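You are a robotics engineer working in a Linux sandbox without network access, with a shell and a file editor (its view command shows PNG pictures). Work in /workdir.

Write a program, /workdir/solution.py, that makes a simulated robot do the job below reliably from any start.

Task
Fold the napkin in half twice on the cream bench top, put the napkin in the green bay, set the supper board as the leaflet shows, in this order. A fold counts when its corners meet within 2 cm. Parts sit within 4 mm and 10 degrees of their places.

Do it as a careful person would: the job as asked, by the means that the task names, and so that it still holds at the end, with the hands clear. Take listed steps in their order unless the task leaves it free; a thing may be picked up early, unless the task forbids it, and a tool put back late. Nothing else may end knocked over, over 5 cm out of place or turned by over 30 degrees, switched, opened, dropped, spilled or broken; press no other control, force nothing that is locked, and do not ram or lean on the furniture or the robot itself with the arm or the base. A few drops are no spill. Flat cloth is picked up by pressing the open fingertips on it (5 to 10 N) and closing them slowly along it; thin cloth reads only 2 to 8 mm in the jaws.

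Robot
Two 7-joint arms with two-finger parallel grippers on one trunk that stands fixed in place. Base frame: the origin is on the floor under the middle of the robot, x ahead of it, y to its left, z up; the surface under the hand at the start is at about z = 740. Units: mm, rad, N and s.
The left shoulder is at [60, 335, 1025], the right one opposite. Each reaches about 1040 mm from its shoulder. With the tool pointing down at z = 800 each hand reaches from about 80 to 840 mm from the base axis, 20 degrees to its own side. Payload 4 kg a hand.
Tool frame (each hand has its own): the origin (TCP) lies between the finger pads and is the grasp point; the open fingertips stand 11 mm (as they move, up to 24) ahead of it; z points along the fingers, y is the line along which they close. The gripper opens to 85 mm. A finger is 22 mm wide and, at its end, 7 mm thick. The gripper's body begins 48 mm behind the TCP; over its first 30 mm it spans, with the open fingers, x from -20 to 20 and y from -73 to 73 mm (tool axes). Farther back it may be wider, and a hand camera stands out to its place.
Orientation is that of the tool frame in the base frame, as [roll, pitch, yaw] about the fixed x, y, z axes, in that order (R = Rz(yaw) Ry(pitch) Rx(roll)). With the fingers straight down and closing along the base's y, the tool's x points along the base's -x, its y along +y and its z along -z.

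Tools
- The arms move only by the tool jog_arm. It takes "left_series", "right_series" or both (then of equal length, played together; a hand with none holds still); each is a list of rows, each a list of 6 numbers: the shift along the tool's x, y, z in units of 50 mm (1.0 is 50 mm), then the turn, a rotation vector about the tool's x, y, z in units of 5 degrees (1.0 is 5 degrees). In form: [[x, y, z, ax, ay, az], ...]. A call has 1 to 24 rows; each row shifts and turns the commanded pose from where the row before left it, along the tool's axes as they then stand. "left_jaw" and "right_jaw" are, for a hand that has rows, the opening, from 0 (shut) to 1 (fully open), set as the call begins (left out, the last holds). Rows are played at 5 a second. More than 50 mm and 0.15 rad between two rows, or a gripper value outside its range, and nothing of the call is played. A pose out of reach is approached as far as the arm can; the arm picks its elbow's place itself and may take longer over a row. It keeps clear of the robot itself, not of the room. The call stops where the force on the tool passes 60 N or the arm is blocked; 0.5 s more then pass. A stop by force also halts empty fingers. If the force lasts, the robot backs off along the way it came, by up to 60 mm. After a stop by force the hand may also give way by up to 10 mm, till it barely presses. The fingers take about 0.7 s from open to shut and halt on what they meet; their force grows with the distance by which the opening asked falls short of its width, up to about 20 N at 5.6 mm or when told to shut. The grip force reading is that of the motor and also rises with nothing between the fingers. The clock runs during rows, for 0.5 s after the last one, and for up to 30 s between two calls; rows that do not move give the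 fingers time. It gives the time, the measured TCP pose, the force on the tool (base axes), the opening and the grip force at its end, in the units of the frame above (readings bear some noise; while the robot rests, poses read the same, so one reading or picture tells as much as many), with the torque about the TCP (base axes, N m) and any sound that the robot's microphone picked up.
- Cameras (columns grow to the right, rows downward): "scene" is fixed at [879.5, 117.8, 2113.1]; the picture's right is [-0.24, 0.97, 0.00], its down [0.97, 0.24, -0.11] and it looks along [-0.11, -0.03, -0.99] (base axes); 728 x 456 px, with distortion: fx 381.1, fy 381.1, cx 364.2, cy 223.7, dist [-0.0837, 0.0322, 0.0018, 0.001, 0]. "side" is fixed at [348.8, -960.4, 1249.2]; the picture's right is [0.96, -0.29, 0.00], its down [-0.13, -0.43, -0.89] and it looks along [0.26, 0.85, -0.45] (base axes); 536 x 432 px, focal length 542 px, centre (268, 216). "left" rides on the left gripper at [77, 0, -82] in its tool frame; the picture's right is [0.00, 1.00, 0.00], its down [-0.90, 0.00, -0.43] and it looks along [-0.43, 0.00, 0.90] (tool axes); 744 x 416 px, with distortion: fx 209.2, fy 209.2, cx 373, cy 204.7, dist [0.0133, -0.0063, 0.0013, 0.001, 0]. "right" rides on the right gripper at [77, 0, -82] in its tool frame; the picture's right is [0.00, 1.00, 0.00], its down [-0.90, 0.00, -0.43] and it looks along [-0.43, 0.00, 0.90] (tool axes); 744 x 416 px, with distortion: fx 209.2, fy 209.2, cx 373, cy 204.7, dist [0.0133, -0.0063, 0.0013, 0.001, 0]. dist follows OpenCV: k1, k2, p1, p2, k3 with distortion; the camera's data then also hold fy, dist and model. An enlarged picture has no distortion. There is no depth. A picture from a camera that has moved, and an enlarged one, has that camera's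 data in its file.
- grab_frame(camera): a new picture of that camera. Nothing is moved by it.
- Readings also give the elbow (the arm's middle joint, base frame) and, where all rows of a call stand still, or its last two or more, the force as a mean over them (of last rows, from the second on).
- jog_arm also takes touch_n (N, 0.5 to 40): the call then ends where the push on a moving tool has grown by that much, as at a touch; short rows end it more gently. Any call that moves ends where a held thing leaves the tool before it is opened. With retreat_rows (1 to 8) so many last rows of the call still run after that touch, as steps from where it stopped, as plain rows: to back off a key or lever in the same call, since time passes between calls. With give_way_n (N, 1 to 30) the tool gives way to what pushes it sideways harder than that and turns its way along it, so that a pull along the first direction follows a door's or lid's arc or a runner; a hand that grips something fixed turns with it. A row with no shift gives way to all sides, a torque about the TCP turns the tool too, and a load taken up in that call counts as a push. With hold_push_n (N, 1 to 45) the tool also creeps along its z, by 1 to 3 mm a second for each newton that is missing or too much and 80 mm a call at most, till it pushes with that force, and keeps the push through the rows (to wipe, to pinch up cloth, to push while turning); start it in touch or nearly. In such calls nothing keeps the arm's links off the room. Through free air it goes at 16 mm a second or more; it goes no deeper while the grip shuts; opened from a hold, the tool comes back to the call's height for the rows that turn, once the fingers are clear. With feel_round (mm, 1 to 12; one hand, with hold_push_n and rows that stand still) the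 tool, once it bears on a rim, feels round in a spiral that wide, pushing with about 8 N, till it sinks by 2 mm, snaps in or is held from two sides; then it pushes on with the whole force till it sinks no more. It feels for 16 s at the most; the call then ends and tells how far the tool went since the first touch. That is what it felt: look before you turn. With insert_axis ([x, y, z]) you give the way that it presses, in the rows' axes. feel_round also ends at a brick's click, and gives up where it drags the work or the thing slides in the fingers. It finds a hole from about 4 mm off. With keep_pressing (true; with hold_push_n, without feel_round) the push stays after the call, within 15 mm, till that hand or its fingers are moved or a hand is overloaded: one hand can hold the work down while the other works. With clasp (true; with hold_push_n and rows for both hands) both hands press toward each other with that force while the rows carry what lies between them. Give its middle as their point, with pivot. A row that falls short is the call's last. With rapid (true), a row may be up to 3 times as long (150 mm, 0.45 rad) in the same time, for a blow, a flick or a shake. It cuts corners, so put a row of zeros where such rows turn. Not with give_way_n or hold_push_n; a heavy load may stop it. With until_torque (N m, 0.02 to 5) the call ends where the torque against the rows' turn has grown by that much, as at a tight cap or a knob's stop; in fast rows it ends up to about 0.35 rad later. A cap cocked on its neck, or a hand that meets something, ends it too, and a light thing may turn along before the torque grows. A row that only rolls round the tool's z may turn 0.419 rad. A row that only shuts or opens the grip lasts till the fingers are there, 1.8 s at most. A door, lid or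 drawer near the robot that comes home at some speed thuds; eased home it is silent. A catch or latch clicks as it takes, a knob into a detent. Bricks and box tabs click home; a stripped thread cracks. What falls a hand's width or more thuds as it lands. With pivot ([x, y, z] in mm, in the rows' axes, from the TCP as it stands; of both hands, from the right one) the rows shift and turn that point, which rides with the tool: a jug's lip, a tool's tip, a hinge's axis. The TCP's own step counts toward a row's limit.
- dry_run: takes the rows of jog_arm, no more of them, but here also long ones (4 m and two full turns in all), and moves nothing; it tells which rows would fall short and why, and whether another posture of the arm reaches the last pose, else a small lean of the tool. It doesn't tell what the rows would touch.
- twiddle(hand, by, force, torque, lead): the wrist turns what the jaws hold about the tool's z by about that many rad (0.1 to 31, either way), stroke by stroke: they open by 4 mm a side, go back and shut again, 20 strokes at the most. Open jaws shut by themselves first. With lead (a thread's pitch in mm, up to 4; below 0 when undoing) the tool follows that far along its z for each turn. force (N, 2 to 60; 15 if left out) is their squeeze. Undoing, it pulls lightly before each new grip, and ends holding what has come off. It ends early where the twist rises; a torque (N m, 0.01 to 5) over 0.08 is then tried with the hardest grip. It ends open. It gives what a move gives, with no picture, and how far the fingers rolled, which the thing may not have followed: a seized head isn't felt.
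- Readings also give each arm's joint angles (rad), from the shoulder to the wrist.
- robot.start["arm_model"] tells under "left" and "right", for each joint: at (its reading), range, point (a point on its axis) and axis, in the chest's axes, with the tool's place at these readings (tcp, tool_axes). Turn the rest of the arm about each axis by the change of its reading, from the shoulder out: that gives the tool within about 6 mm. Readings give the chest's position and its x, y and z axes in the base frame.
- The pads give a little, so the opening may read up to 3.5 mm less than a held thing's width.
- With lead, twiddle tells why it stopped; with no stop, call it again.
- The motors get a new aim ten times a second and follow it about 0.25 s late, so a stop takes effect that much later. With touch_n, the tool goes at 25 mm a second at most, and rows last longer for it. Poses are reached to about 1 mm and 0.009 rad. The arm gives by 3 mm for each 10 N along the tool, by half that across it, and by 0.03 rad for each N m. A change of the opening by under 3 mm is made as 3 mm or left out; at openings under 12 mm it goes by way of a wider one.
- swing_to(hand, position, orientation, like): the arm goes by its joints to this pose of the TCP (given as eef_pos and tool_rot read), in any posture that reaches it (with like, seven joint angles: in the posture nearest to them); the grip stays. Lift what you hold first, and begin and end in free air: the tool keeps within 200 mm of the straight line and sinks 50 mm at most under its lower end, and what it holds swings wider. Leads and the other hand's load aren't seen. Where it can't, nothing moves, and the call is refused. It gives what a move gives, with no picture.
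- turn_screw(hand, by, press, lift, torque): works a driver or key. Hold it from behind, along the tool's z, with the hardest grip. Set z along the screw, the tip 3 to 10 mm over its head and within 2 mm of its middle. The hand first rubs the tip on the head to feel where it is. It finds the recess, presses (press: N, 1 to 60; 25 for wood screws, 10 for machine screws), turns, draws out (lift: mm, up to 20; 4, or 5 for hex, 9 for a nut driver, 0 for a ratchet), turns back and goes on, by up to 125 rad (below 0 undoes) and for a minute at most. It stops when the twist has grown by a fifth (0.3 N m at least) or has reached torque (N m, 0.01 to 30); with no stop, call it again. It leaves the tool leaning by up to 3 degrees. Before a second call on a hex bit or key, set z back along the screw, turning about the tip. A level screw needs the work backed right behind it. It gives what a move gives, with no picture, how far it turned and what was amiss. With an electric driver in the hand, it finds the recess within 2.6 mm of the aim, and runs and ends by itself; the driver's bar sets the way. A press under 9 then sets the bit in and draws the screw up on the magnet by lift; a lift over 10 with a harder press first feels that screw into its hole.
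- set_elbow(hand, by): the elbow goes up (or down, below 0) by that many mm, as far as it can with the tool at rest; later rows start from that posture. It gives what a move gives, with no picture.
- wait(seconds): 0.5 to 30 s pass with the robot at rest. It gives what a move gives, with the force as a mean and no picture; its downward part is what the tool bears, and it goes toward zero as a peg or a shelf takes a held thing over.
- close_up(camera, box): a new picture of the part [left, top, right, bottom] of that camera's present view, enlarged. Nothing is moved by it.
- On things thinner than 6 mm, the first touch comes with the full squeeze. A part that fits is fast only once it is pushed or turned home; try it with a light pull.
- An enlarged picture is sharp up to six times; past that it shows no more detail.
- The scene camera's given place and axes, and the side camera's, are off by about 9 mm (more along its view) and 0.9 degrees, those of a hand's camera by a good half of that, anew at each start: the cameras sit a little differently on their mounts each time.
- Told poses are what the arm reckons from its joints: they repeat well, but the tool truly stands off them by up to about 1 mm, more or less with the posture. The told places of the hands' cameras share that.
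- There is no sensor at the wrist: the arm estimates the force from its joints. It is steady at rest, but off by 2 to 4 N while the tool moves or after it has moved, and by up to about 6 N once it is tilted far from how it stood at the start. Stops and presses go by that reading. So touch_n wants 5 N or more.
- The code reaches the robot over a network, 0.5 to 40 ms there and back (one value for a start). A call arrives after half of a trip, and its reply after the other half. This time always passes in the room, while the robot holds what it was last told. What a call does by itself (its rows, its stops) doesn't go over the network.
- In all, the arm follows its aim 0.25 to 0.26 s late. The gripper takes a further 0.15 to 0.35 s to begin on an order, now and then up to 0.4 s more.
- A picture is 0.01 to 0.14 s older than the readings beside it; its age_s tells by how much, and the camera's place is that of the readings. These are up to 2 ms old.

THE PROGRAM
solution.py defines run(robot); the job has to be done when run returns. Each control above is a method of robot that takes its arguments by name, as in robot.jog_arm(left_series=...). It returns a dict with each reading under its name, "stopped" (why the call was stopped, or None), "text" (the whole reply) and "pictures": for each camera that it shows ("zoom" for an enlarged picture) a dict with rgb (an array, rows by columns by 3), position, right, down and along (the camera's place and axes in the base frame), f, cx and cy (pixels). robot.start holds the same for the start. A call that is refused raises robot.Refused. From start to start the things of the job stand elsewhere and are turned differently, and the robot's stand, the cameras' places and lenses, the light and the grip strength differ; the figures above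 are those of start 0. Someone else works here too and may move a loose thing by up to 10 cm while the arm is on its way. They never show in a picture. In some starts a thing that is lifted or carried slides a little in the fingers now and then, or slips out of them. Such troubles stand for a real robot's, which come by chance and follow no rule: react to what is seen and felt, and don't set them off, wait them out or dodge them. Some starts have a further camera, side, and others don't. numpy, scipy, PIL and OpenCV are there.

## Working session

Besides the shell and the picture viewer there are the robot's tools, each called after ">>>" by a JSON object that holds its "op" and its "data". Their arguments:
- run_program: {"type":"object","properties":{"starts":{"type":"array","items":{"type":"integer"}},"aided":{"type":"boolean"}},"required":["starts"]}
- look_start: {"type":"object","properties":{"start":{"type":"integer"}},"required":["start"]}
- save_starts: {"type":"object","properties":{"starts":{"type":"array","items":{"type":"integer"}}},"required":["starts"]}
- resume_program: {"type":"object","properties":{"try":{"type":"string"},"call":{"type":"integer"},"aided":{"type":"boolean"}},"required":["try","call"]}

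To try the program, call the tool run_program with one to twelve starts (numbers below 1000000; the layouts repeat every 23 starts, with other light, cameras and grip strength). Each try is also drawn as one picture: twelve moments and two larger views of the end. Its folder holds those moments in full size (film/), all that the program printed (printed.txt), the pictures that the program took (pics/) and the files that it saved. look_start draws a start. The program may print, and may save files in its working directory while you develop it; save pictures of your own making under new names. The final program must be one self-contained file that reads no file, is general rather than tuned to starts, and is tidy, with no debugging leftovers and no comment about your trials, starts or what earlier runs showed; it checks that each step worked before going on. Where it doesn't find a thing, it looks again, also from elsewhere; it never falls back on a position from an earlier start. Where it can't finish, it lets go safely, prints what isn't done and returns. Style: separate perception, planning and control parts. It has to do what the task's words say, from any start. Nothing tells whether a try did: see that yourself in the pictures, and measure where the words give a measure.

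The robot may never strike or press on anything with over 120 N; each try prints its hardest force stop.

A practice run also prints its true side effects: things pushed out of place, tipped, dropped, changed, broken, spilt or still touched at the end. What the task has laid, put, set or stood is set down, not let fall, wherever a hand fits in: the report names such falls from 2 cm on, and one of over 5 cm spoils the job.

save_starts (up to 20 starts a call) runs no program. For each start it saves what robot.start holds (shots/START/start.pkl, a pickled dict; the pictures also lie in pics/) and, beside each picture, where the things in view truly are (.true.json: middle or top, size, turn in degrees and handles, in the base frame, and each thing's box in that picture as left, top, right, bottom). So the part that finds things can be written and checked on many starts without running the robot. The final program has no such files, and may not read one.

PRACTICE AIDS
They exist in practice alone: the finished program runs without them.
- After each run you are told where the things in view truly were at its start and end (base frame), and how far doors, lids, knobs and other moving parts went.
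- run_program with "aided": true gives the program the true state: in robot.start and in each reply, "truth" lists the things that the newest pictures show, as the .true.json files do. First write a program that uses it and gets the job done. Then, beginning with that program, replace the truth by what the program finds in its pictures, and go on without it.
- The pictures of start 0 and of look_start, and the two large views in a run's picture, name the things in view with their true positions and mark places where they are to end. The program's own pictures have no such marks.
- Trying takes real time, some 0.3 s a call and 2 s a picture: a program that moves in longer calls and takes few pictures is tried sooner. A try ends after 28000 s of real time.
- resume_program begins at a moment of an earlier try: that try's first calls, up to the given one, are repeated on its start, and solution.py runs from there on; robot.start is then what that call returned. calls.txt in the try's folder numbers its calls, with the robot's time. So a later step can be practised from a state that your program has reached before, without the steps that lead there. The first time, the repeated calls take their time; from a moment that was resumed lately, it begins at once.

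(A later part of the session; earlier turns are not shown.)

```bash
cd /workdir && sed -n '/^DONE/,$p' runs/093_start84/log.txt | cut -c1-220 | head -120
```

```text
DONE 206 441.0
  approach clementine left (array([-1.3, -0.8,  0. ]), 1.0)
  hold 47.1 17.2 (array([0.3, 0.7, 0. ]), 0.8)
  held 47.1 [-0.6 -0.1  0.8] 0.0 0.92 0.8 ('true', array([-0.4, -1.2, -0.2]))
  lift [18, 18, 18, 29, 29, 29, 29, 30, 30]
  held 47.1 [-0.7  0.3  0.3] 0.0 0.9 0.78 ('true', array([-0.9, -0.7, -0.7]))
  held 47.1 [-0.6  0.3  0.4] 0.0 0.92 0.83 ('true', array([-1. , -0.7,  0.3]))
  refit (3, 2) 272 [-0.1 -0.2  0. ]
  gap (0, 0) [ 0.2  0.  -0.1] [-1.5, -0.6, 1.1]
  refit (3, 2) 315 [-0.1  0.2  0. ]
clementine 477.6 True
  seated [-0.4 -0.1  0. ] 0 0.87
  approach mince pie right (array([-0.3,  0.3,  0. ]), 1.0)
  hold 48.8 2.1 (array([0.8, 1.4, 0.5]), 1.0)
  held 48.8 [-0.4 -0.1  0.4] -0.2 1.0 1.0 ('true', array([-1.3, -0.6, -0.5]))
  lift [18, 27, 38, 37, 45, 45, 45, 45, 45, 45, 45, 45, 45, 45]
  held 48.8 [-0.7 -0.3  1.7] 0.7 0.97 0.57 ('true', array([-1.5, -0.9,  0.3]))
  held 48.8 [ 0.3  0.  -0.2] -0.1 0.97 0.97 ('true', array([-0.6, -1. , -1.3]))
  refit (3, 2) 192 [0.9 1.4 0. ]
   STOP 274 row 9 (right hand): the held thing left the tool; the commanded pose is now the meas
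  gap (0, 0) [-0.3  0.7 -3.4] [-1.4, -0.7, 4.9]
  refit (3, 2) 220 [ 0.  -0.4  0. ]
mince pie 523.3 True
  seated [0.5 0.5 0. ] 3 1.0
  approach mince pie left (array([-0.1, -0.5,  0. ]), 1.0)
   STOP 298 row 1 (left hand): the held thing left the tool; the commanded pose is now the measu
  hold 48.8 1.8 (array([0.3, 0.8, 0. ]), 0.89)
  held 48.8 [ 0.2 -0.1 -0.1] 0.0 0.98 1.0 ('true', array([-0.6, -1.1, -0.4]))
  lift [18, 18, 18, 18, 18, 47, 47, 48, 65, 65, 65, 65, 30]
  held 48.8 [-0.1  0.3  1.7] 0.2 0.98 0.42 ('true', array([-0.5, -0.6,  1. ]))
  held 48.8 [ 0. -0. -0.] 0.0 0.99 0.99 ('true', array([ 0.2, -1. , -0.5]))
  refit (3, 2) 171 [-0.5 -1.2  0. ]
  gap (0, 0) [ 0.3 -0.7 -3.6] [-1.6, -0.4, 4.1]
  refit (3, 2) 236 [-0.2  0.2  0. ]
mince pie 572.5 True
  seated [-0.2  0.6  0. ] 0 1.0
   NOTE 325 {'left hand out of reach, approached as far as the arm can': 'row 4 (row 4: joint 4 at its end (1 is at the shoulder); short by 30.0 mm and 0.0 rad)'}
   NOTE 326 {'left hand out of reach, approached as far as the arm can': 'row 1 (row 1: joint 4 at its end (1 is at the shoulder); short by 21.0 mm and 0.0 rad)'}
  approach carrot right (array([-0.1,  0.1,  0. ]), 0.85)
  hold 20.3 21.8 (array([0. , 1.5, 0.7]), 0.92)
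  held 20.3 [-0.2 -0.1  0.5] -0.0 0.93 0.93 ('true', array([ 0.3, -0.6, -0.1]))
  lift [38, 46, 45, 45, 45, 45, 45, 45, 41, 45, 46, 39, 29]
  held 19.9 [ 0.2  0.2 -3. ] 3.7 0.63 0.63 ('true', array([-1.6, -0.8, -1.8]))
  held 19.9 [  5.3  -1.1 -13.7] 20.2 0.77 0.62 ('true', array([-1.9, -0.9, -2. ]))
  refit (3, 2) 78 [1.7 1.  0. ]
  refit (12, 6, 3, 2) 78 [1.6 1.  0. ]
  gap (0, 0) [-0.   0.2  0.5] [0.7, 0.7, 3.6]
  refit (3, 2) 123 [-2.3 -0.5  0. ]
carrot 614.7 True
  seated [-0.4 -4.6  0. ] 0 0.72
  approach carrot right (array([ 0.4, -0.6,  0. ]), 0.65)
  hold 20.3 23.2 (array([0.1, 0.6, 0.4]), 0.83)
  held 20.3 [-0.3 -0.1  0.4] -0.6 0.8 0.78 ('true', array([ 0.1, -1.1, -0.2]))
  lift [30, 41, 39, 39, 45, 45, 45, 45, 46, 46, 46, 46, 18]
  held 20.3 [-2.7  0.5  1.3] 1.6 0.88 0.68 ('true', array([-0. ,  0.3, -1.3]))
  held 20.3 [-2.3 -0.   1.3] 0.9 0.8 0.73 ('true', array([-0.3, -0.2, -0.7]))
  gap (0, 0) [-0.6  0.2  0.9] [1.1, 0.2, 2.7]
carrot 644.9 True
  seated [-352.4   79.6  -12. ] -84 0.75
  approach carrot right (array([ 0.2, -0.3,  0. ]), 0.7)
  hold 19.9 23.0 (array([-0.3,  1.9,  0.7]), 0.9)
  held 19.9 [-0.2  0.4 -0.2] -0.3 0.92 0.88 ('true', array([-0.1,  0.6, -0.7]))
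  lift [38, 46, 46, 46, 45, 45, 45, 45, 36, 39, 41, 36, 30]
  held 19.9 [ 0.9 -0.3 -1.1] 0.8 0.87 0.83 ('true', array([-0.5, -0.9, -1.4]))
  held 19.9 [ 0.5 -0.3 -1. ] 1.7 0.87 0.85 ('true', array([-0.6, -0.9, -0.8]))
  refit (3, 2) 93 [-0.1  0.8  0. ]
  refit (12, 6, 3, 2) 94 [-0.2  0.8  0. ]
  gap (0, 0) [0.  0.6 0.2] [-0.3, 0.0, 3.6]
  refit (3, 2) 131 [ 0.5 -0.3  0. ]
carrot 675.4 True
  seated [ 0.7 -3.8  0. ] 2 0.73
  approach carrot right (array([-0. , -0.3,  0. ]), 0.65)
  hold 20.3 23.1 (array([-0.7,  1.4,  0. ]), 0.78)
  held 20.3 [-0.6 -0.   0.5] 0.5 0.85 0.87 ('true', array([ 0.9, -0.3, -0.8]))
  lift [30, 41, 39, 38, 45, 45, 45, 45, 46, 46, 46, 46, 18]
  held 20.3 [-1.9  0.1  1. ] 1.2 0.78 0.77 ('true', array([ 0.8, -0.5, -1. ]))
  held 20.3 [-2.   0.2  1.5] 1.7 0.77 0.77 ('true', array([ 0.5, -0.3, -0.7]))
  gap (0, 0) [ 0.5 -0.3 -1. ] [-0.1, 1.1, 3.5]
carrot 706.0 True
  seated [-356.    77.9  -12. ] -82 0.77
  approach carrot right (array([-0.5, -0.1,  0. ]), 0.83)
  hold 20.3 23.4 (array([0.4, 1.6, 0.9]), 0.93)
  held 20.3 [-0.5  0.1  0.1] -0.6 0.92 0.95 ('true', array([-0.3,  0. , -0.5]))
  lift [36, 46, 45, 45, 45, 45, 45, 45, 41, 45, 46, 39, 30]
  held 20.3 [ 0.5  0.  -0.4] 0.1 0.88 0.92 ('true', array([-0.3, -0.6, -0.7]))
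  held 20.3 [ 0.7  0.3 -0.9] 0.2 0.95 0.9 ('true', array([-0.7, -0.2, -0.9]))
  refit (3, 2) 75 [-0.2 -0.1  0. ]
  refit (12, 6, 3, 2) 76 [-0.1 -0.1  0. ]
  gap (0, 0) [0.3 0.5 0.5] [-0.2, 1.0, 3.9]
  refit (3, 2) 115 [-1.8 -0.5  0. ]
carrot 735.5 True
  seated [ 1.3 -4.4  0. ] 1 0.73
  approach carrot right (array([ 0.3, -0.7,  0. ]), 0.65)
  hold 20.3 21.7 (array([0. , 1. , 0.5]), 0.8)
  held 20.3 [-0.6 -0.5  0.2] -0.2 0.88 0.9 ('true', array([-0.1, -1.5, -0.7]))
  lift [30, 41, 39, 39, 45, 45, 45, 45, 46, 46, 46, 46, 18]
  held 20.3 [-2.4  0.2  1.3] 1.8 0.82 0.73 ('true', array([ 0.5, -0.2, -0.6]))
  held 20.3 [-2.3  0.1  1.5] 1.5 0.82 0.77 ('true', array([ 0. , -0. , -0.7]))
  gap (0, 0) [-0.3 -0.  -0.2] [-0.3, 1.5, 3.2]
carrot 767.4 True
  seated [-358.5   78.3  -12. ] -81 0.78
  approach carrot right (array([-0.4,  0.5,  0. ]), 0.87)
  hold 20.3 23.5 (array([-0.4,  2.3,  1. ]), 0.93)
  held 20.3 [-0.   0.4  0.2] -0.6 0.93 0.93 ('true', array([-0. ,  0.4, -0.3]))
  lift [36, 46, 45, 45, 45, 45, 45, 45, 41, 45, 46, 39, 30]
  held 20.3 [ 1.  -0.2 -0.5] -0.8 0.87 0.83 ('true', array([-0.5, -0.7, -0.6]))
  held 20.3 [ 1.2 -0.1 -0.2] -0.3 0.87 0.85 ('true', array([-0.3, -0.8, -0.1]))
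  refit (3, 2) 75 [0.2 0.9 0. ]
  refit (12, 6, 3, 2) 74 [0.1 0.9 0. ]
  gap (0, 0) [ 0.3 -0.1  0.6] [-0.8, 0.2, 6.7]
  refit (3, 2) 45 [-2.4 -0.5  0. ]
  refit (12, 6, 3, 2) 115 [-2.  -1.1  0. ]
carrot 798.4 True
  seated [ 1.6 -2.9  0. ] 1 0.8
  approach carrot right (array([-0.4, -0. ,  0. ]), 0.8)
  hold 20.3 22.3 (array([-0.6,  0.9,  0.2]), 0.88)
  held 20.3 [-0.8 -0.6  2.1] -3.7 0.88 0.82 ('true', array([-0.2, -0.7, -0.9]))
  lift [29, 44, 44, 41, 45, 45, 45, 45, 45, 45, 46, 46, 18]
  held 20.3 [-1.2 -0.   3.4] -4.5 0.97 0.85 ('true', array([-0.3, -0.2, -0. ]))
  held 20.3 [-1.4  0.2  3.1] -5.0 0.95 0.88 ('true', array([-0. , -0.6, -0.3]))
```

```bash
cd /workdir && for d in runs/093_*; do echo "$d: $(grep -c 'refused' $d/log.txt) refused; $(grep -c 'pick failed' $d/log.txt) pickfail; $(grep -c ' lost' $d/log.txt) lost; $(grep -c relocated $d/log.txt) reloc; $(grep -c '  short' $d/log.txt) short; $(grep -c twisted $d/log.txt) tw; $(grep -c '   dry' $d/log.txt) dry; $(grep -c 'not taken' $d/log.txt) nt; $(grep -c PEEL $d/log.txt) peel; $(grep -c TAKEN $d/log.txt) taken; $(grep INSPECT $d/log.txt | tr '\n' ' ')"; done
```

```text
runs/093_start47: 0 refused; 0 pickfail; 0 lost; 0 reloc; 0 short; 6 tw; 1 dry; 0 nt; 0 peel; 2 taken; INSPECT [] 
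runs/093_start56: 0 refused; 0 pickfail; 0 lost; 0 reloc; 0 short; 10 tw; 0 dry; 0 nt; 0 peel; 2 taken; INSPECT [] 
runs/093_start71: 0 refused; 0 pickfail; 0 lost; 0 reloc; 0 short; 5 tw; 0 dry; 0 nt; 0 peel; 2 taken; INSPECT ['carrot'] INSPECT [] 
runs/093_start72: 0 refused; 0 pickfail; 0 lost; 0 reloc; 0 short; 10 tw; 0 dry; 0 nt; 0 peel; 3 taken; INSPECT [] 
runs/093_start73: 0 refused; 1 pickfail; 2 lost; 0 reloc; 0 short; 6 tw; 0 dry; 0 nt; 0 peel; 2 taken; INSPECT [] 
runs/093_start75: 0 refused; 0 pickfail; 0 lost; 0 reloc; 0 short; 7 tw; 0 dry; 0 nt; 0 peel; 2 taken; INSPECT [] 
runs/093_start76: 0 refused; 0 pickfail; 0 lost; 0 reloc; 0 short; 5 tw; 0 dry; 0 nt; 0 peel; 2 taken; INSPECT [] 
runs/093_start77: 0 refused; 0 pickfail; 0 lost; 0 reloc; 0 short; 4 tw; 0 dry; 0 nt; 0 peel; 2 taken; INSPECT [] 
runs/093_start82: 0 refused; 0 pickfail; 0 lost; 0 reloc; 0 short; 6 tw; 0 dry; 0 nt; 0 peel; 2 taken; INSPECT [] 
runs/093_start84: 0 refused; 0 pickfail; 0 lost; 0 reloc; 0 short; 6 tw; 0 dry; 0 nt; 0 peel; 2 taken; 
runs/093_start86: 0 refused; 0 pickfail; 0 lost; 0 reloc; 0 short; 5 tw; 0 dry; 0 nt; 0 peel; 2 taken; INSPECT [] 
runs/093_start89: 0 refused; 0 pickfail; 0 lost; 0 reloc; 0 short; 7 tw; 1 dry; 0 nt; 0 peel; 2 taken; INSPECT [] 
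```

```bash
cd /workdir && ls runs/093_start84 runs/093_start84/pics | head -40; ls runs/093_start84/pics | wc -l; grep -n "close_up" runs/093_start84/calls.txt | sed -n '60,110p' | cut -c1-120
```

```text
runs/093_start84:
calls.txt
film
film.png
log.txt
o00.png
o01.png
o02.png
o03.png
o04.png
o05.png
o06.png
o07.png
o08.png
pics
printed.txt
s00.png
s01.png
s02.png
s03.png
s04.png
s05.png
s06.png
s07.png
s08.png
solution.py

runs/093_start84/pics:
000_left.json
000_left.png
000_right.json
000_right.png
000_scene.json
000_scene.png
000_side.json
000_side.png
007_zoom.json
007_zoom.png
011_zoom.json
011_zoom.png
280
309:309 560.9 s close_up
312:312 562.3 s close_up
313:313 562.4 s close_up
323:323 572.5 s close_up
324:324 572.6 s close_up
330:330 586.9 s close_up
331:331 587.0 s close_up
335:335 589.4 s close_up
340:340 595.1 s close_up
343:343 596.7 s close_up
346:346 603.1 s close_up
349:349 604.6 s close_up
350:350 604.7 s close_up
360:360 614.7 s close_up
361:361 614.7 s close_up
364:364 617.3 s close_up
365:365 617.4 s close_up
369:369 619.8 s close_up
374:374 625.9 s close_up
377:377 627.6 s close_up
381:381 634.6 s close_up
384:384 636.1 s close_up
393:393 644.9 s close_up
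396:396 646.4 s close_up
397:397 646.5 s close_up
401:401 648.9 s close_up
406:406 655.1 s close_up
409:409 656.8 s close_up
413:413 663.8 s close_up
416:416 665.3 s close_up
417:417 665.3 s close_up
427:427 675.4 s close_up
428:428 675.4 s close_up
431:431 677.1 s close_up
432:432 677.2 s close_up
436:436 679.6 s close_up
441:441 686.1 s close_up
444:444 687.8 s close_up
448:448 694.8 s close_up
451:451 696.4 s close_up
461:461 706.0 s close_up
464:464 708.5 s close_up
465:465 708.6 s close_up
469:469 711.0 s close_up
473:473 716.3 s close_up
476:476 718.0 s close_up
479:479 724.5 s close_up
482:482 725.9 s close_up
483:483 725.9 s close_up
493:493 735.5 s close_up
494:494 735.6 s close_up
```

```bash
cd /workdir && cat src/3*.py
```

```text
# ======================================================================================
# Perception
# ======================================================================================

LEVER = 200.0   # turns are fitted as arcs at this radius, so that all unknowns are in mm


class View:
    """An undistorted picture, with its camera's place corrected and its colour cast removed."""

    def __init__(self, picture, mount, tint):
        axes = np.array([picture[key] for key in ("right", "down", "along")]).T
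        self.told = Pose(np.array(picture["position"], float), rot(rotvec(axes)))
        self.f = picture["f"]
        self.centre = np.array([picture["cx"], picture["cy"]])
        self.rgb = np.asarray(picture["rgb"], np.float32)
        soft = cv2.GaussianBlur(self.rgb + 6, (0, 0), 1.0)
        self.red = np.log(soft[..., 0] / soft[..., 1]) - np.float32(tint[0])
        self.yellow = np.log(soft[..., 1] / soft[..., 2]) - np.float32(tint[1])
        self.light = np.log(soft.mean(2))
        self.remount(mount)

    def remount(self, mount):
        self.eye = self.told @ Pose(mount[:3], rot(mount[3:6] / LEVER))

    def project(self, points):
        local = self.eye.into(points)
        return self.centre + self.f * local[..., :2] / np.maximum(local[..., 2:], 1.0)

    def rays(self, pixels):
        pixels = np.asarray(pixels, float)
        ones = np.ones(pixels.shape[:-1] + (1,))
        return np.concatenate([(pixels - self.centre) / self.f, ones], -1) @ self.eye.R.T

    def ground(self, pixels, z):
        """Where the rays of these pixels pass the height z."""
        rays = self.rays(pixels)
        reach = (z - self.eye.p[2]) / np.minimum(rays[..., 2], -0.05)
        return self.eye.p + rays * reach[..., None]

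    def pixel_size(self, point):
        return self.eye.into(point)[2] / self.f

    def sample(self, image, points):
        """The image at a two-dimensional array of points; nan outside the picture."""
        pixels = np.clip(self.project(points), -9, 9999).astype(np.float32)
        return cv2.remap(np.asarray(image, np.float32), pixels[..., 0], pixels[..., 1],
                         cv2.INTER_LINEAR, borderValue=np.nan)

    def mask(self, colour):
        red, yellow = self.red, self.yellow
        if colour == "orange":
            mask = (red > 0.36) & (yellow > 0.4) & (yellow < 2.3 * red) & (red + yellow > 0.9)
        elif colour == "gold":
            mask = (yellow > 0.45) & (yellow > 2.4 * red) & (red > 0)
        elif colour == "green":
            mask = red < -0.15
        elif colour == "red":
            mask = (red > 0.55) & (yellow < 0.25) | (red > 0.33) & (yellow < 0.02)
        elif colour == "filling":
            size = int(17 * self.f / (self.eye.p[2] - TOP - 20)) | 1
            crust, shine = (cv2.morphologyEx(image, cv2.MORPH_CLOSE, np.ones((size, size), np.uint8),
                                             borderType=cv2.BORDER_CONSTANT, borderValue=0)
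                            for image in (yellow, self.light))
            darker = shine - self.light
            mask = (crust > 0.33) & (red > -0.07) & (darker > np.where(yellow < 0.6 * crust, 0.2, 0.55))
        else:
            mask = (red > 0.2) & (red < 0.55) & (yellow < 0.95 * red) & (yellow > -0.12)
        return mask.astype(np.uint8)


def grid(frame, half_x, half_y, step):
    """Points on a frame's xy plane; the first index runs along x, the second along y."""
    xs, ys = (np.arange(-half + step / 2, half, step) for half in (half_x, half_y))
    x, y = np.meshgrid(xs, ys, indexing="ij")
    return frame.out(np.dstack([x, y, np.zeros_like(x)]))


def disc(diameter):
    size = 2 * int(diameter / 2) + 1
    return cv2.getStructuringElement(cv2.MORPH_ELLIPSE, (size, size))


# ---------------------------------------------------------------- bench and board

def find_board(view):
    """The rough pose of the board from its square green bay, or None."""
    best, best_area = None, 0.8 * (2 * BAY_HALF) ** 2
    for contour in cv2.findContours(view.mask("green"), cv2.RETR_EXTERNAL, cv2.CHAIN_APPROX_NONE)[0]:
        outline = view.ground(contour[:, 0], TOP + DECK + 5)[:, :2].astype(np.float32)
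        middle, sides, degrees = cv2.minAreaRect(outline)
        area = cv2.contourArea(outline)
        if area > best_area and max(abs(side - 2 * BAY_HALF) for side in sides) < 22:
            best, best_area = (middle, np.radians(degrees)), area
    if best is None:
        return None

    def wood(yaw):
        points = grid(Pose.level(above(best[0]) + 205 * toward(yaw), yaw, DECK), 90, 90, 10)
        red, yellow = view.sample(view.red, points), view.sample(view.yellow, points)
        return np.mean((red > 0.15) & (red < 0.5) & (yellow > 0.19))

    yaw = max(best[1] + np.arange(4) * np.pi / 2, key=wood)
    if wood(yaw) < 0.45:
        return None
    return Pose.level(above(best[0]) - BAY_MIDDLE[0] * toward(yaw), yaw)


def bench_colour(view, board):
    """The usual colour round the board, which is that of the bench top."""
    points = grid(board, 380, 260, 8)
    local = np.abs(board.into(points))
    outside = (local[..., 0] > BOARD_HALF[0] + 20) | (local[..., 1] > BOARD_HALF[1] + 20)
    red, yellow, light = (view.sample(image, points)[outside]
                          for image in (view.red, view.yellow, view.light))
    usable = light > np.nanmedian(light) - 0.25
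    colours = np.c_[red[usable], yellow[usable]]
    colour = np.median(colours, 0)
    for reach in (0.08, 0.04, 0.03):
        near = np.abs(colours - colour).max(1) < reach
        colour = colours[near].mean(0) if near.any() else colour
    return colour


def find_bench(view, board):
    """The bench's frame: x points away from the robot across the top, y along it."""
    red, yellow = bench_colour(view, board)
    cream = ((np.abs(cv2.GaussianBlur(view.red, (0, 0), 1.2) - red) < 0.045)
             & (np.abs(cv2.GaussianBlur(view.yellow, (0, 0), 1.2) - yellow) < 0.05))

    def best_at(yaw, step):
        points = grid(Pose.level(board.p, yaw), 700, 1150, step)
        votes = np.nan_to_num(view.sample(cream, points) - 0.5)
        votes[np.all(np.abs(board.into(points)[..., :2]) < BOARD_HALF, -1)] = 0.5
        size = tuple(int(round(side / step)) for side in BENCH_SIZE[::-1])
        score = cv2.boxFilter(votes, -1, size, borderType=cv2.BORDER_CONSTANT)
        index = np.unravel_index(np.argmax(score), score.shape)
        shift = [-step / 2 * (1 - count % 2) for count in size[::-1]] + [0]
        return score[index], Pose.level(points[index] + spin(yaw) @ shift, yaw)

    yaws = bearing(board.p) + np.radians(np.arange(-90, 90, 3))
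    rough = max((best_at(yaw, 15) for yaw in yaws), key=lambda found: found[0])[1]
    yaws = rough.yaw + np.radians(np.arange(-3, 3.1, 0.5))
    return max((best_at(yaw, 5) for yaw in yaws), key=lambda found: found[0])[1]


def board_edges():
    """Rows of x, y, outward normal, upper and lower height along the board's upright faces."""
    rows = []

    def circle(x, y, radius, sign):
        for normal in lathe(((1, 0),), 40)[:, :2]:
            rows.append([*([x, y] + radius * normal), *(sign * normal), DECK + RIM - 0.4, DECK])

    def box(x, y, half, sign, upper, lower, sides=((1, 0), (0, 1), (-1, 0), (0, -1))):
        for normal in np.array(sides):
            count = int(np.abs(normal[::-1]) @ half / 3.5)
            for along in np.linspace(-0.85, 0.85, count):
                rows.append([*([x, y] + (normal + along * normal[::-1]) * half),
                             *(sign * normal), upper, lower])

    for x, y, radius in SEAT_RINGS:
        circle(x, y, radius, -1)
        circle(x, y, radius + 3.4, 1)
    box(*SLOT[:2], np.array(SLOT[2:]), -1, DECK + RIM - 0.5, DECK)
    box(*SLOT[:2], np.array(SLOT[2:]) + 3, 1, DECK + RIM - 0.5, DECK)
    box(*BAY_MIDDLE[:2], np.full(2, BAY_HALF), -1, BAY_WALL - 1.5, DECK)
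    box(*BAY_MIDDLE[:2], np.full(2, BAY_HALF + 5.7), 1, BAY_WALL - 1.5, DECK, ((1, 0),))
    box(0, 0, np.array(BOARD_HALF), 1, DECK - 2, 0.7)
    return np.array(rows)


BOARD_EDGES = board_edges()


def edge_points(view, board, edges):
    """Where these faces end against the paler surface beside them, and their normals."""
    points = board.out(edges[:, [0, 1, 4]])
    normals = np.c_[edges[:, 2:4], np.zeros(len(edges))] @ board.R.T
    facing = ((view.told.p - points) * normals).sum(1) > 0
    points[facing, 2] = TOP + edges[facing, 5]
    return points, normals


def snap_edges(view, board, reach):
    """The board's edges that show within reach of where they should, and their pixels."""
    points, normals = edge_points(view, board, BOARD_EDGES)
    steps, step = np.linspace(-reach, reach, 31, retstep=True)
    profile = view.sample(view.red, points[:, None] + normals[:, None] * steps[:, None])
    half = max(1, int(round(0.6 / step)))
    drop = np.nan_to_num(profile[:, :-2 * half] - profile[:, 2 * half:])
    index = drop[:, 1:-1].argmax(1) + 1
    before, peak, after = (drop[np.arange(len(drop)), index + k] for k in (-1, 0, 1))
    fine = np.clip((before - after) / (2 * (before - 2 * peak + after) - 1e-9), -1, 1)
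    found = (np.isfinite(profile).all(1) & (peak > 0.04) & (peak >= np.maximum(before, after))
             & (profile.max(1) > 0.2) & (profile.max(1) < 0.6))
    pixels = view.project(points + normals * (steps[index + half] + fine * step)[:, None])
    return BOARD_EDGES[found], pixels[found]


def fit_board(views, board, mount, reaches, free_board=True, free_mount=False):
    """Fits the board's pose, the camera's mount, or both to the edges in these views.

    Returns the board, the mount and how many edge points agree with them.
    """
    state = np.r_[board.p[:2], board.yaw * LEVER, mount]
    free = np.r_[[free_board] * 3, [free_mount] * 6]
    agree = 0

    def apply(values):
        state[free] = values
        for view in views:
            view.remount(state[3:])
        return Pose.level(state[:2], state[2] / LEVER)

    def misses(values, matches):
        pose, out = apply(values), []
        for view, (edges, pixels) in zip(views, matches):
            points, normals = edge_points(view, pose, edges)
            out.append(((view.ground(pixels, points[:, 2]) - points) * normals).sum(1))
        return np.concatenate(out)

    for reach in reaches:
        board = apply(state[free])
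        matches = [snap_edges(view, board, reach) for view in views]
        if sum(len(edges) for edges, _ in matches) < 40:
            return board, state[3:], 0
        fit = least_squares(misses, state[free], args=(matches,), loss="cauchy",
                            f_scale=reach / 6, max_nfev=10)
        board, agree = apply(fit.x), int(np.sum(np.abs(fit.fun) < 0.5))
    return board, state[3:], agree


# ---------------------------------------------------------------- loose parts

COMPASS = lathe(((1, 0),), 48)[:, :2]


@dataclass
class Blob:
    """A patch of one colour: how far it extends each way, in pixels."""
    extent: np.ndarray
    middle: np.ndarray
    area: float
    fill: float


def blobs(view, kind):
    """The patches of a kind's colour in a view; scraps that lie close together count as one."""
    pixel = (view.eye.p[2] - TOP) / view.f
    mask = cv2.morphologyEx(view.mask(kind.colour), cv2.MORPH_OPEN, disc(min(5, 1.2 / pixel)))
    count, labels, boxes, _ = cv2.connectedComponentsWithStats(cv2.dilate(mask, disc(kind.gap / pixel)))
    found = []
    for label in range(1, count):
        if boxes[label, cv2.CC_STAT_AREA] * pixel ** 2 < 100:
            continue
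        pixels = cv2.findNonZero(mask * (labels == label))
        hull = cv2.convexHull(pixels)
        moments = cv2.moments(hull)
        if moments["m00"] * pixel ** 2 > 80:
            found.append(Blob((hull[:, 0] @ COMPASS.T).max(0) + 0.5,
                              np.array([moments["m10"], moments["m01"]]) / moments["m00"],
                              moments["m00"], min(1.0, len(pixels) / moments["m00"])))
    return found


def nudged(kind, pose, motions, amounts):
    """The pose after so much of each motion: a shift and a turn about the part's middle."""
    twist = amounts @ motions
    middle, turn = pose.out(kind.pieces[0].mean(0)), rot(twist[3:] / 50)
    return Pose(middle + turn @ (pose.p - middle) + twist[:3], turn @ pose.R)


def fit_blob(view, kind, pose, blob, motions):
    """Moves a part till its patch holds the blob snugly. Returns the pose and the misfit."""
    scale = view.pixel_size(pose.out(kind.pieces[0].mean(0)))

    def misses(amounts):
        points = nudged(kind, pose, motions, amounts).out(kind.pieces[0])
        beyond = ((view.project(points) @ COMPASS.T).max(0) - blob.extent) * scale
        return np.r_[np.where(beyond > 0, np.log1p(np.abs(beyond)), beyond), 0.01 * amounts]

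    fit = least_squares(misses, np.zeros(len(motions)), max_nfev=20)
    return nudged(kind, pose, motions, fit.x), float(np.mean(np.abs(fit.fun)))


def outline(view, points, count=60):
    """Evenly spaced points on the outline of a convex set, and its outward normals there."""
    pixels = view.project(points)
    ring = cv2.convexHull(pixels.astype(np.float32), returnPoints=False)[:, 0]
    ring = np.r_[ring, ring[0]]
    sides = np.diff(pixels[ring], axis=0)
    ends = np.r_[0, np.cumsum(np.linalg.norm(sides, axis=1) + 1e-9)]
    spots = (np.arange(count) + 0.5) / count * ends[-1]
    side = np.searchsorted(ends, spots) - 1
    share = ((spots - ends[side]) / np.diff(ends)[side])[:, None]
    normals = sides[side][:, ::-1] * [1, -1] / np.diff(ends)[side, None]
    return points[ring[side]] * (1 - share) + points[ring[side + 1]] * share, normals


def snap_outlines(view, kind, pose, reach):
    """Points of the part's outlines, their normals, and the strongest edge near each."""
    points, normals = map(np.vstack, zip(*(outline(view, pose.out(piece)) for piece in kind.pieces)))
    scale = view.pixel_size(points.mean(0))
    steps, step = np.linspace(-1, 1, 25, retstep=True)
    span = max(reach / scale, 2.5) + 1
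    probes = (view.project(points)[:, None] + normals[:, None] * span * steps[:, None]).astype(np.float32)
    half = max(1, int(round(1 / (span * step))))
    change = 0
    for image in (view.light, view.red, view.yellow):
        profile = cv2.remap(image, probes[..., 0], probes[..., 1], cv2.INTER_LINEAR, borderValue=np.nan)
        change = change + np.nan_to_num(profile[:, 2 * half:] - profile[:, :-2 * half]) ** 2
    change = np.sqrt(change)
    index = change[:, 1:-1].argmax(1) + 1
    before, peak, after = (change[np.arange(len(change)), index + k] for k in (-1, 0, 1))
    fine = np.clip((before - after) / (2 * (before - 2 * peak + after) - 1e-9), -1, 1)
    found = (peak > 0.045) & (peak >= np.maximum(before, after))
    pixels = view.project(points) + normals * (span * (steps[index + half] + fine * step))[:, None]
    return pose.into(points[found]), normals[found], pixels[found], len(points)


def fit_outlines(view, kind, pose, motions, reaches=(2.5, 1.5, 1.0)):
    """Moves a part till its outlines lie on the picture's edges."""
    scale = view.pixel_size(pose.out(kind.pieces[0].mean(0)))
    support = 0.0
    for reach in reaches:
        local, normals, pixels, count = snap_outlines(view, kind, pose, reach)
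        if len(local) < 15:
            return Part(kind, pose)

        def misses(amounts):
            points = nudged(kind, pose, motions, amounts).out(local)
            return np.r_[((view.project(points) - pixels) * normals).sum(1) * scale, 0.02 * amounts]

        fit = least_squares(misses, np.zeros(len(motions)), loss="cauchy",
                            f_scale=max(reach / 4, scale / 2), max_nfev=12)
        pose = nudged(kind, pose, motions, fit.x)
        support = np.sum(np.abs(fit.fun[:len(local)]) < 0.4 + 0.7 * scale) / count
    return Part(kind, pose, float(support))


def star_turn(view, kind, pose):
    """The turn of a starred part about its z that its stars show, and how clearly they do."""
    radius, height, point = kind.star
    circles = lathe([(radius + offset, height) for offset in (-1, 0, 1)], 120).reshape(3, 120, 3)
    level = view.sample(view.yellow, pose.out(circles)).mean(0)
    if np.isnan(level).mean() > 0.3:
        return 0.0, 0.0
    count = round(2 * np.pi / kind.period)
    wave = np.nan_to_num(level - np.nanmean(level)) @ np.exp(2j * np.pi * count * np.arange(120) / 120)
    return wrap(np.angle(wave) / count - point, kind.period), abs(wave) / 60


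def resting_motions(kind):
    return np.eye(6)[[0, 1, 5] if kind is CARROT else [0, 1]]


def sliding_motions(kind, tool):
    """How a part can move between a tool's fingers."""
    shifts = np.c_[tool.R.T, np.zeros((3, 3))]
    return shifts if kind is CLEMENTINE else np.vstack([shifts, np.r_[0, 0, 0, tool.R[:, 1]]])


def surround(part, margin):
    """Points that enclose a part with this much to spare."""
    return part.pose.out(np.vstack(part.kind.pieces))[::4, None] + lathe(((margin, 0),), 4)


def shows_colour(view, part):
    """Whether the picture has the part's colour where the part is thought to be."""
    hull = cv2.convexHull(view.project(part.pose.out(part.kind.pieces[0])).round().astype(np.int32))
    inside = cv2.fillConvexPoly(np.zeros(view.red.shape, np.uint8), hull, 1) > 0
    return inside.any() and view.mask(part.kind.colour)[inside].mean() > 0.3 * part.kind.fill[0]


def track_part(view, part, motions):
    """Follows a part that may have moved a little, or a good deal, since it was last seen."""
    kind = part.kind
    best = fit_outlines(view, kind, part.pose, motions)
    if best.support < 0.75:
        for blob in blobs(view, kind):
            pose, misfit = fit_blob(view, kind, part.pose, blob, motions)
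            if misfit < 1.5 and norm(pose.p - part.pose.p) < 25:
                best = max(best, fit_outlines(view, kind, pose, motions), key=lambda fit: fit.support)
    return best if best.support > (0.35 if shows_colour(view, best) else 0.65) else None


def with_star_turn(view, part):
    """A resting part turned as its stars show, or None if it should have stars and shows none."""
    if part is None or not part.kind.star:
        return part
    turn, clarity = star_turn(view, part.kind, part.pose)
    return replace(part, pose=Pose(part.pose.p, part.pose.R @ spin(turn))) if clarity > 0.07 else None


def floor_height(board, point):
    """The height of the surface under a point."""
    return DECK if np.all(np.abs(board.into(point)[:2]) < BOARD_HALF) else 0.0


def find_parts(view, board):
    """The parts that rest the right way up on the bench or the board."""
    found = []
    for kind in KINDS:
        patch, motions = kind.pieces[0], resting_motions(kind)
        for blob in blobs(view, kind):
            height = floor_height(board, view.ground(blob.middle, TOP + DECK / 2 + patch[:, 2].mean()))
            spot = view.ground(blob.middle, TOP + height + patch[:, 2].mean())
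            yaws = [0.0]
            if kind is CARROT:
                widths = blob.extent + np.roll(blob.extent, len(COMPASS) // 2)
                ahead = view.ground(blob.middle + 9 * COMPASS[np.argmax(widths)], spot[2])
                yaws = bearing(ahead - spot) + np.array([0, np.pi])
            guesses = [Pose.level(spot, yaw, height) for yaw in yaws]
            model = view.project(guesses[0].out(patch)).astype(np.float32)
            share = blob.area / max(cv2.contourArea(cv2.convexHull(model)), 1)
            if not (kind.fill[0] <= blob.fill <= kind.fill[1] and 0.5 < share < 1.35):
                continue
            pose, misfit = min((fit_blob(view, kind, guess, blob, motions) for guess in guesses),
                               key=lambda pair: pair[1])
            if misfit < 1.0 + 0.5 * view.pixel_size(spot):
                found.append(with_star_turn(view, fit_outlines(view, kind, pose, motions)))
    return [part for part in found if part and part.support > part.kind.proof]
```

```bash
cd /workdir && ls runs/093_start84/pics | grep -E '^(34[0-9]|35|36|42[0-9]|49[0-9])' | tr '\n' ' '; python3 - <<'EOF'
import cv2, numpy as np, glob
fs=[f'runs/093_start84/pics/{n}_zoom.png' for n in (349,350,360,361,365,427,428,432,494)]
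ims=[cv2.imread(f) for f in fs if cv2.imread(f) is not None]
print(len(ims))
ims=[cv2.resize(i,(620,347)) for i in ims]
while len(ims)%3: ims.append(np.zeros_like(ims[0]))
cv2.imwrite('v/m.png',np.vstack([np.hstack(ims[i:i+3]) for i in range(0,len(ims),3)]))
EOF
```

```text
345_zoom.json 345_zoom.png 348_zoom.json 348_zoom.png 352_zoom.json 352_zoom.png 355_zoom.json 355_zoom.png 356_zoom.json 356_zoom.png 367_zoom.json 367_zoom.png 368_zoom.json 368_zoom.png 422_zoom.json 422_zoom.png 427_zoom.json 427_zoom.png 491_zoom.json 491_zoom.png 495_zoom.json 495_zoom.png 498_zoom.json 498_zoom.png 1[ WARN:0@0.009] global loadsave.cpp:275 findDecoder imread_('runs/093_start84/pics/349_zoom.png'): can't open/read file: check file path/integrity
[ WARN:0@0.009] global loadsave.cpp:275 findDecoder imread_('runs/093_start84/pics/350_zoom.png'): can't open/read file: check file path/integrity
[ WARN:0@0.009] global loadsave.cpp:275 findDecoder imread_('runs/093_start84/pics/360_zoom.png'): can't open/read file: check file path/integrity
[ WARN:0@0.009] global loadsave.cpp:275 findDecoder imread_('runs/093_start84/pics/361_zoom.png'): can't open/read file: check file path/integrity
[ WARN:0@0.009] global loadsave.cpp:275 findDecoder imread_('runs/093_start84/pics/365_zoom.png'): can't open/read file: check file path/integrity
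[ WARN:0@0.027] global loadsave.cpp:275 findDecoder imread_('runs/093_start84/pics/428_zoom.png'): can't open/read file: check file path/integrity
[ WARN:0@0.028] global loadsave.cpp:275 findDecoder imread_('runs/093_start84/pics/432_zoom.png'): can't open/read file: check file path/integrity
[ WARN:0@0.028] global loadsave.cpp:275 findDecoder imread_('runs/093_start84/pics/494_zoom.png'): can't open/read file: check file path/integrity
```

View /workdir/v/m.png

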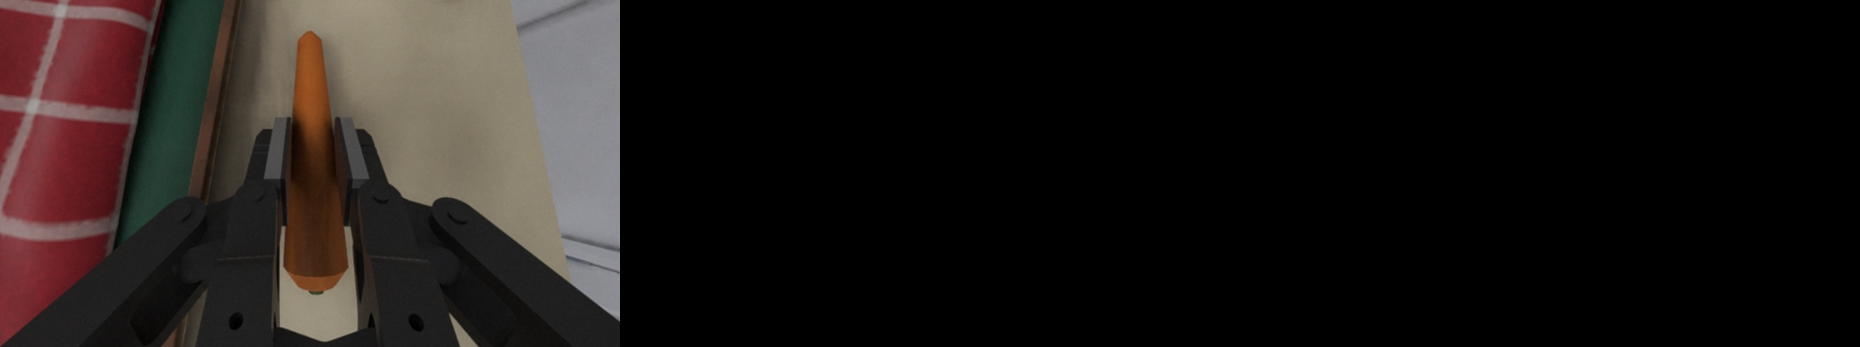

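```bash
cd /workdir && ls runs/093_start84/pics | grep png | sed -n '75,140p' | cut -c1-3 | tr '\n' ' '; python3 - <<'EOF'
import cv2, numpy as np, glob
fs=sorted(glob.glob('runs/093_start84/pics/*_zoom.png'))
ns=[int(f.split('/')[-1][:3]) for f in fs]
sel=[f for f,n in zip(fs,ns) if 345<=n<=378][:9]
print(sel)
ims=[cv2.resize(cv2.imread(f),(620,347)) for f in sel]
while len(ims)%3: ims.append(np.zeros_like(ims[0]))
cv2.imwrite('v/m.png',np.vstack([np.hstack(ims[i:i+3]) for i in range(0,len(ims),3)]))
EOF
```

```text
394 395 405 406 409 410 414 419 422 427 430 439 442 443 447 452 455 459 462 463 474 475 478 479 483 488 491 495 498 509 512 513 517 521 524 527 530 531 541 542 545 546 550 555 558 562 565 575 578 579 583 588 591 595 598 599 609 610 613 614 618 623 626 630 633 644 ['runs/093_start84/pics/345_zoom.png', 'runs/093_start84/pics/348_zoom.png', 'runs/093_start84/pics/352_zoom.png', 'runs/093_start84/pics/355_zoom.png', 'runs/093_start84/pics/356_zoom.png', 'runs/093_start84/pics/367_zoom.png', 'runs/093_start84/pics/368_zoom.png', 'runs/093_start84/pics/374_zoom.png', 'runs/093_start84/pics/375_zoom.png']
```

View /workdir/v/m.png

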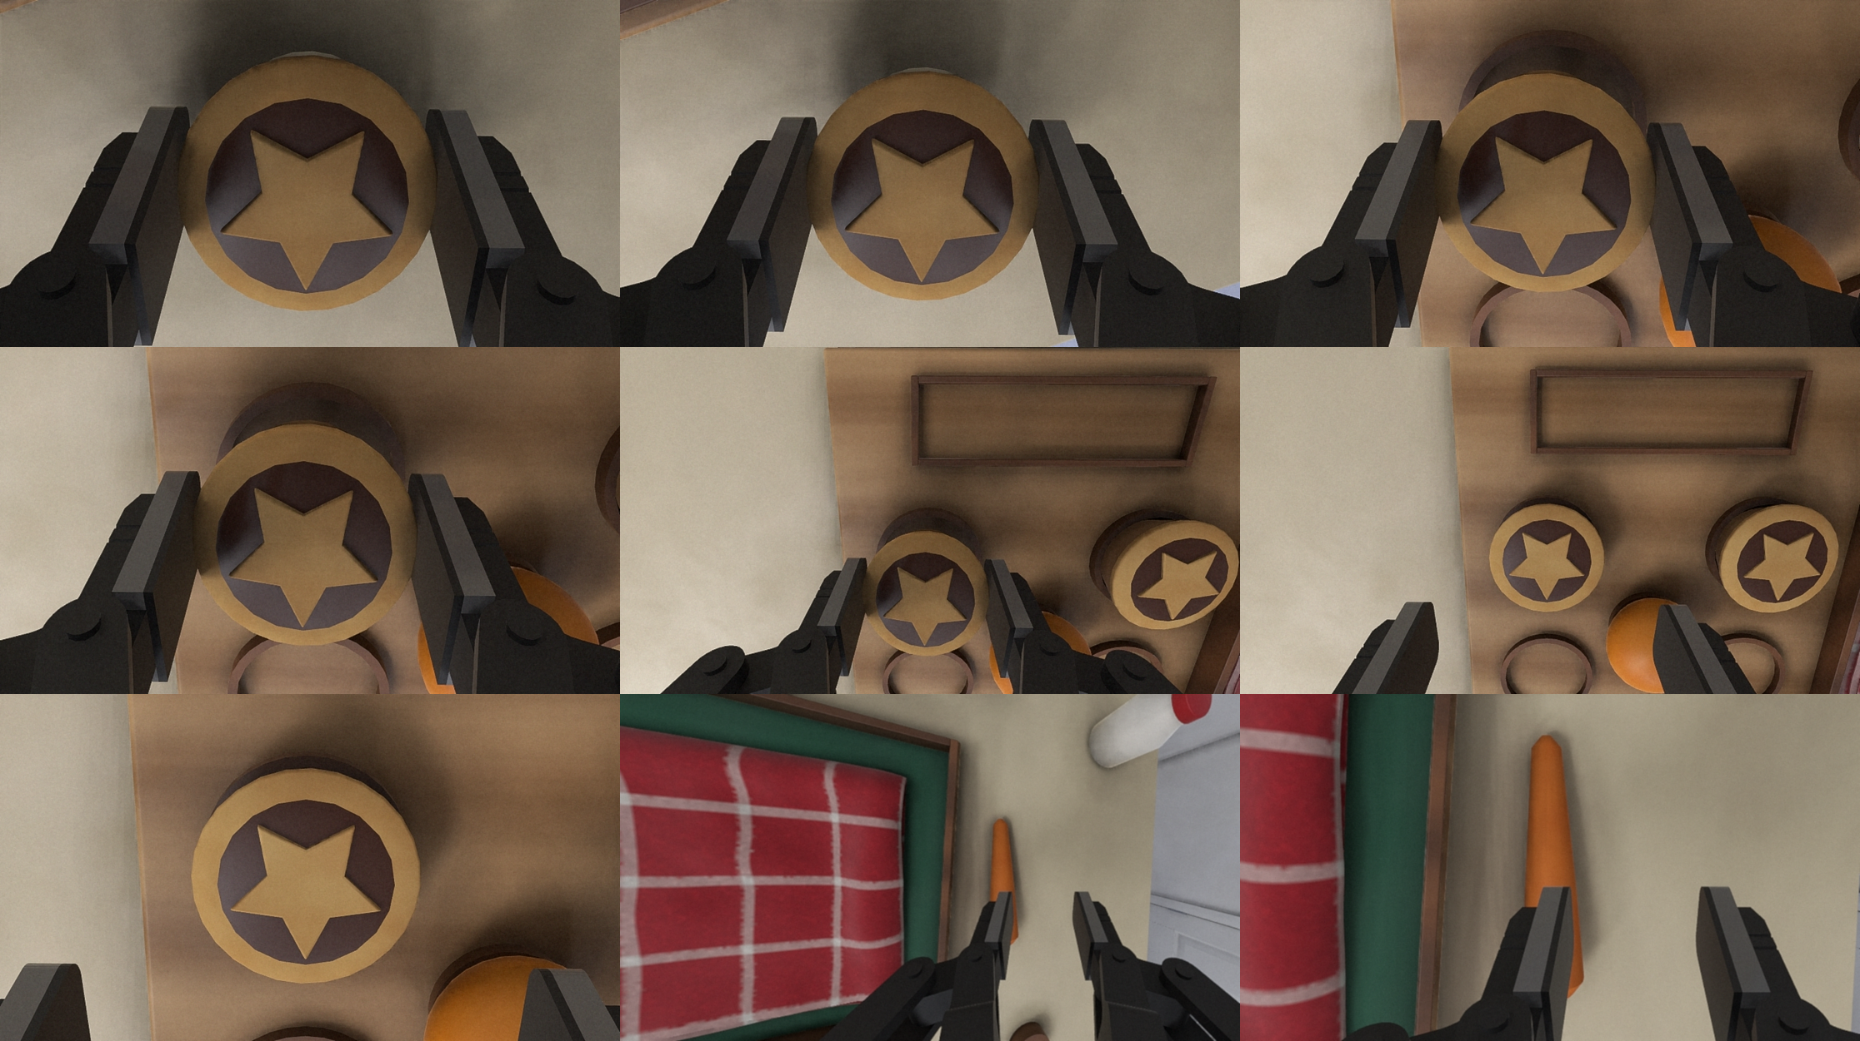

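```bash
cd /workdir && cat > zm.py <<'EOF'
# zm.py rundir n1 n2 ... -> v/m.png montage of the program's zoom pictures
import cv2, numpy as np, sys
d=sys.argv[1]; ims=[]
for n in sys.argv[2:]:
    im=cv2.resize(cv2.imread(f'runs/{d}/pics/{int(n):03d}_zoom.png'),(620,347)); cv2.putText(im,n,(5,25),0,.8,(255,255,255),2); ims.append(im)
while len(ims)%3: ims.append(np.zeros_like(ims[0]))
cv2.imwrite('v/m.png',np.vstack([np.hstack(ims[i:i+3]) for i in range(0,len(ims),3)]))
EOF
python3 zm.py 093_start84 394 395 405 406 463 474 475 530 542; ls runs/093_start84/pics | grep -v -E 'zoom' 
```

```text
000_left.json
000_left.png
000_right.json
000_right.png
000_scene.json
000_scene.png
000_side.json
000_side.png
```

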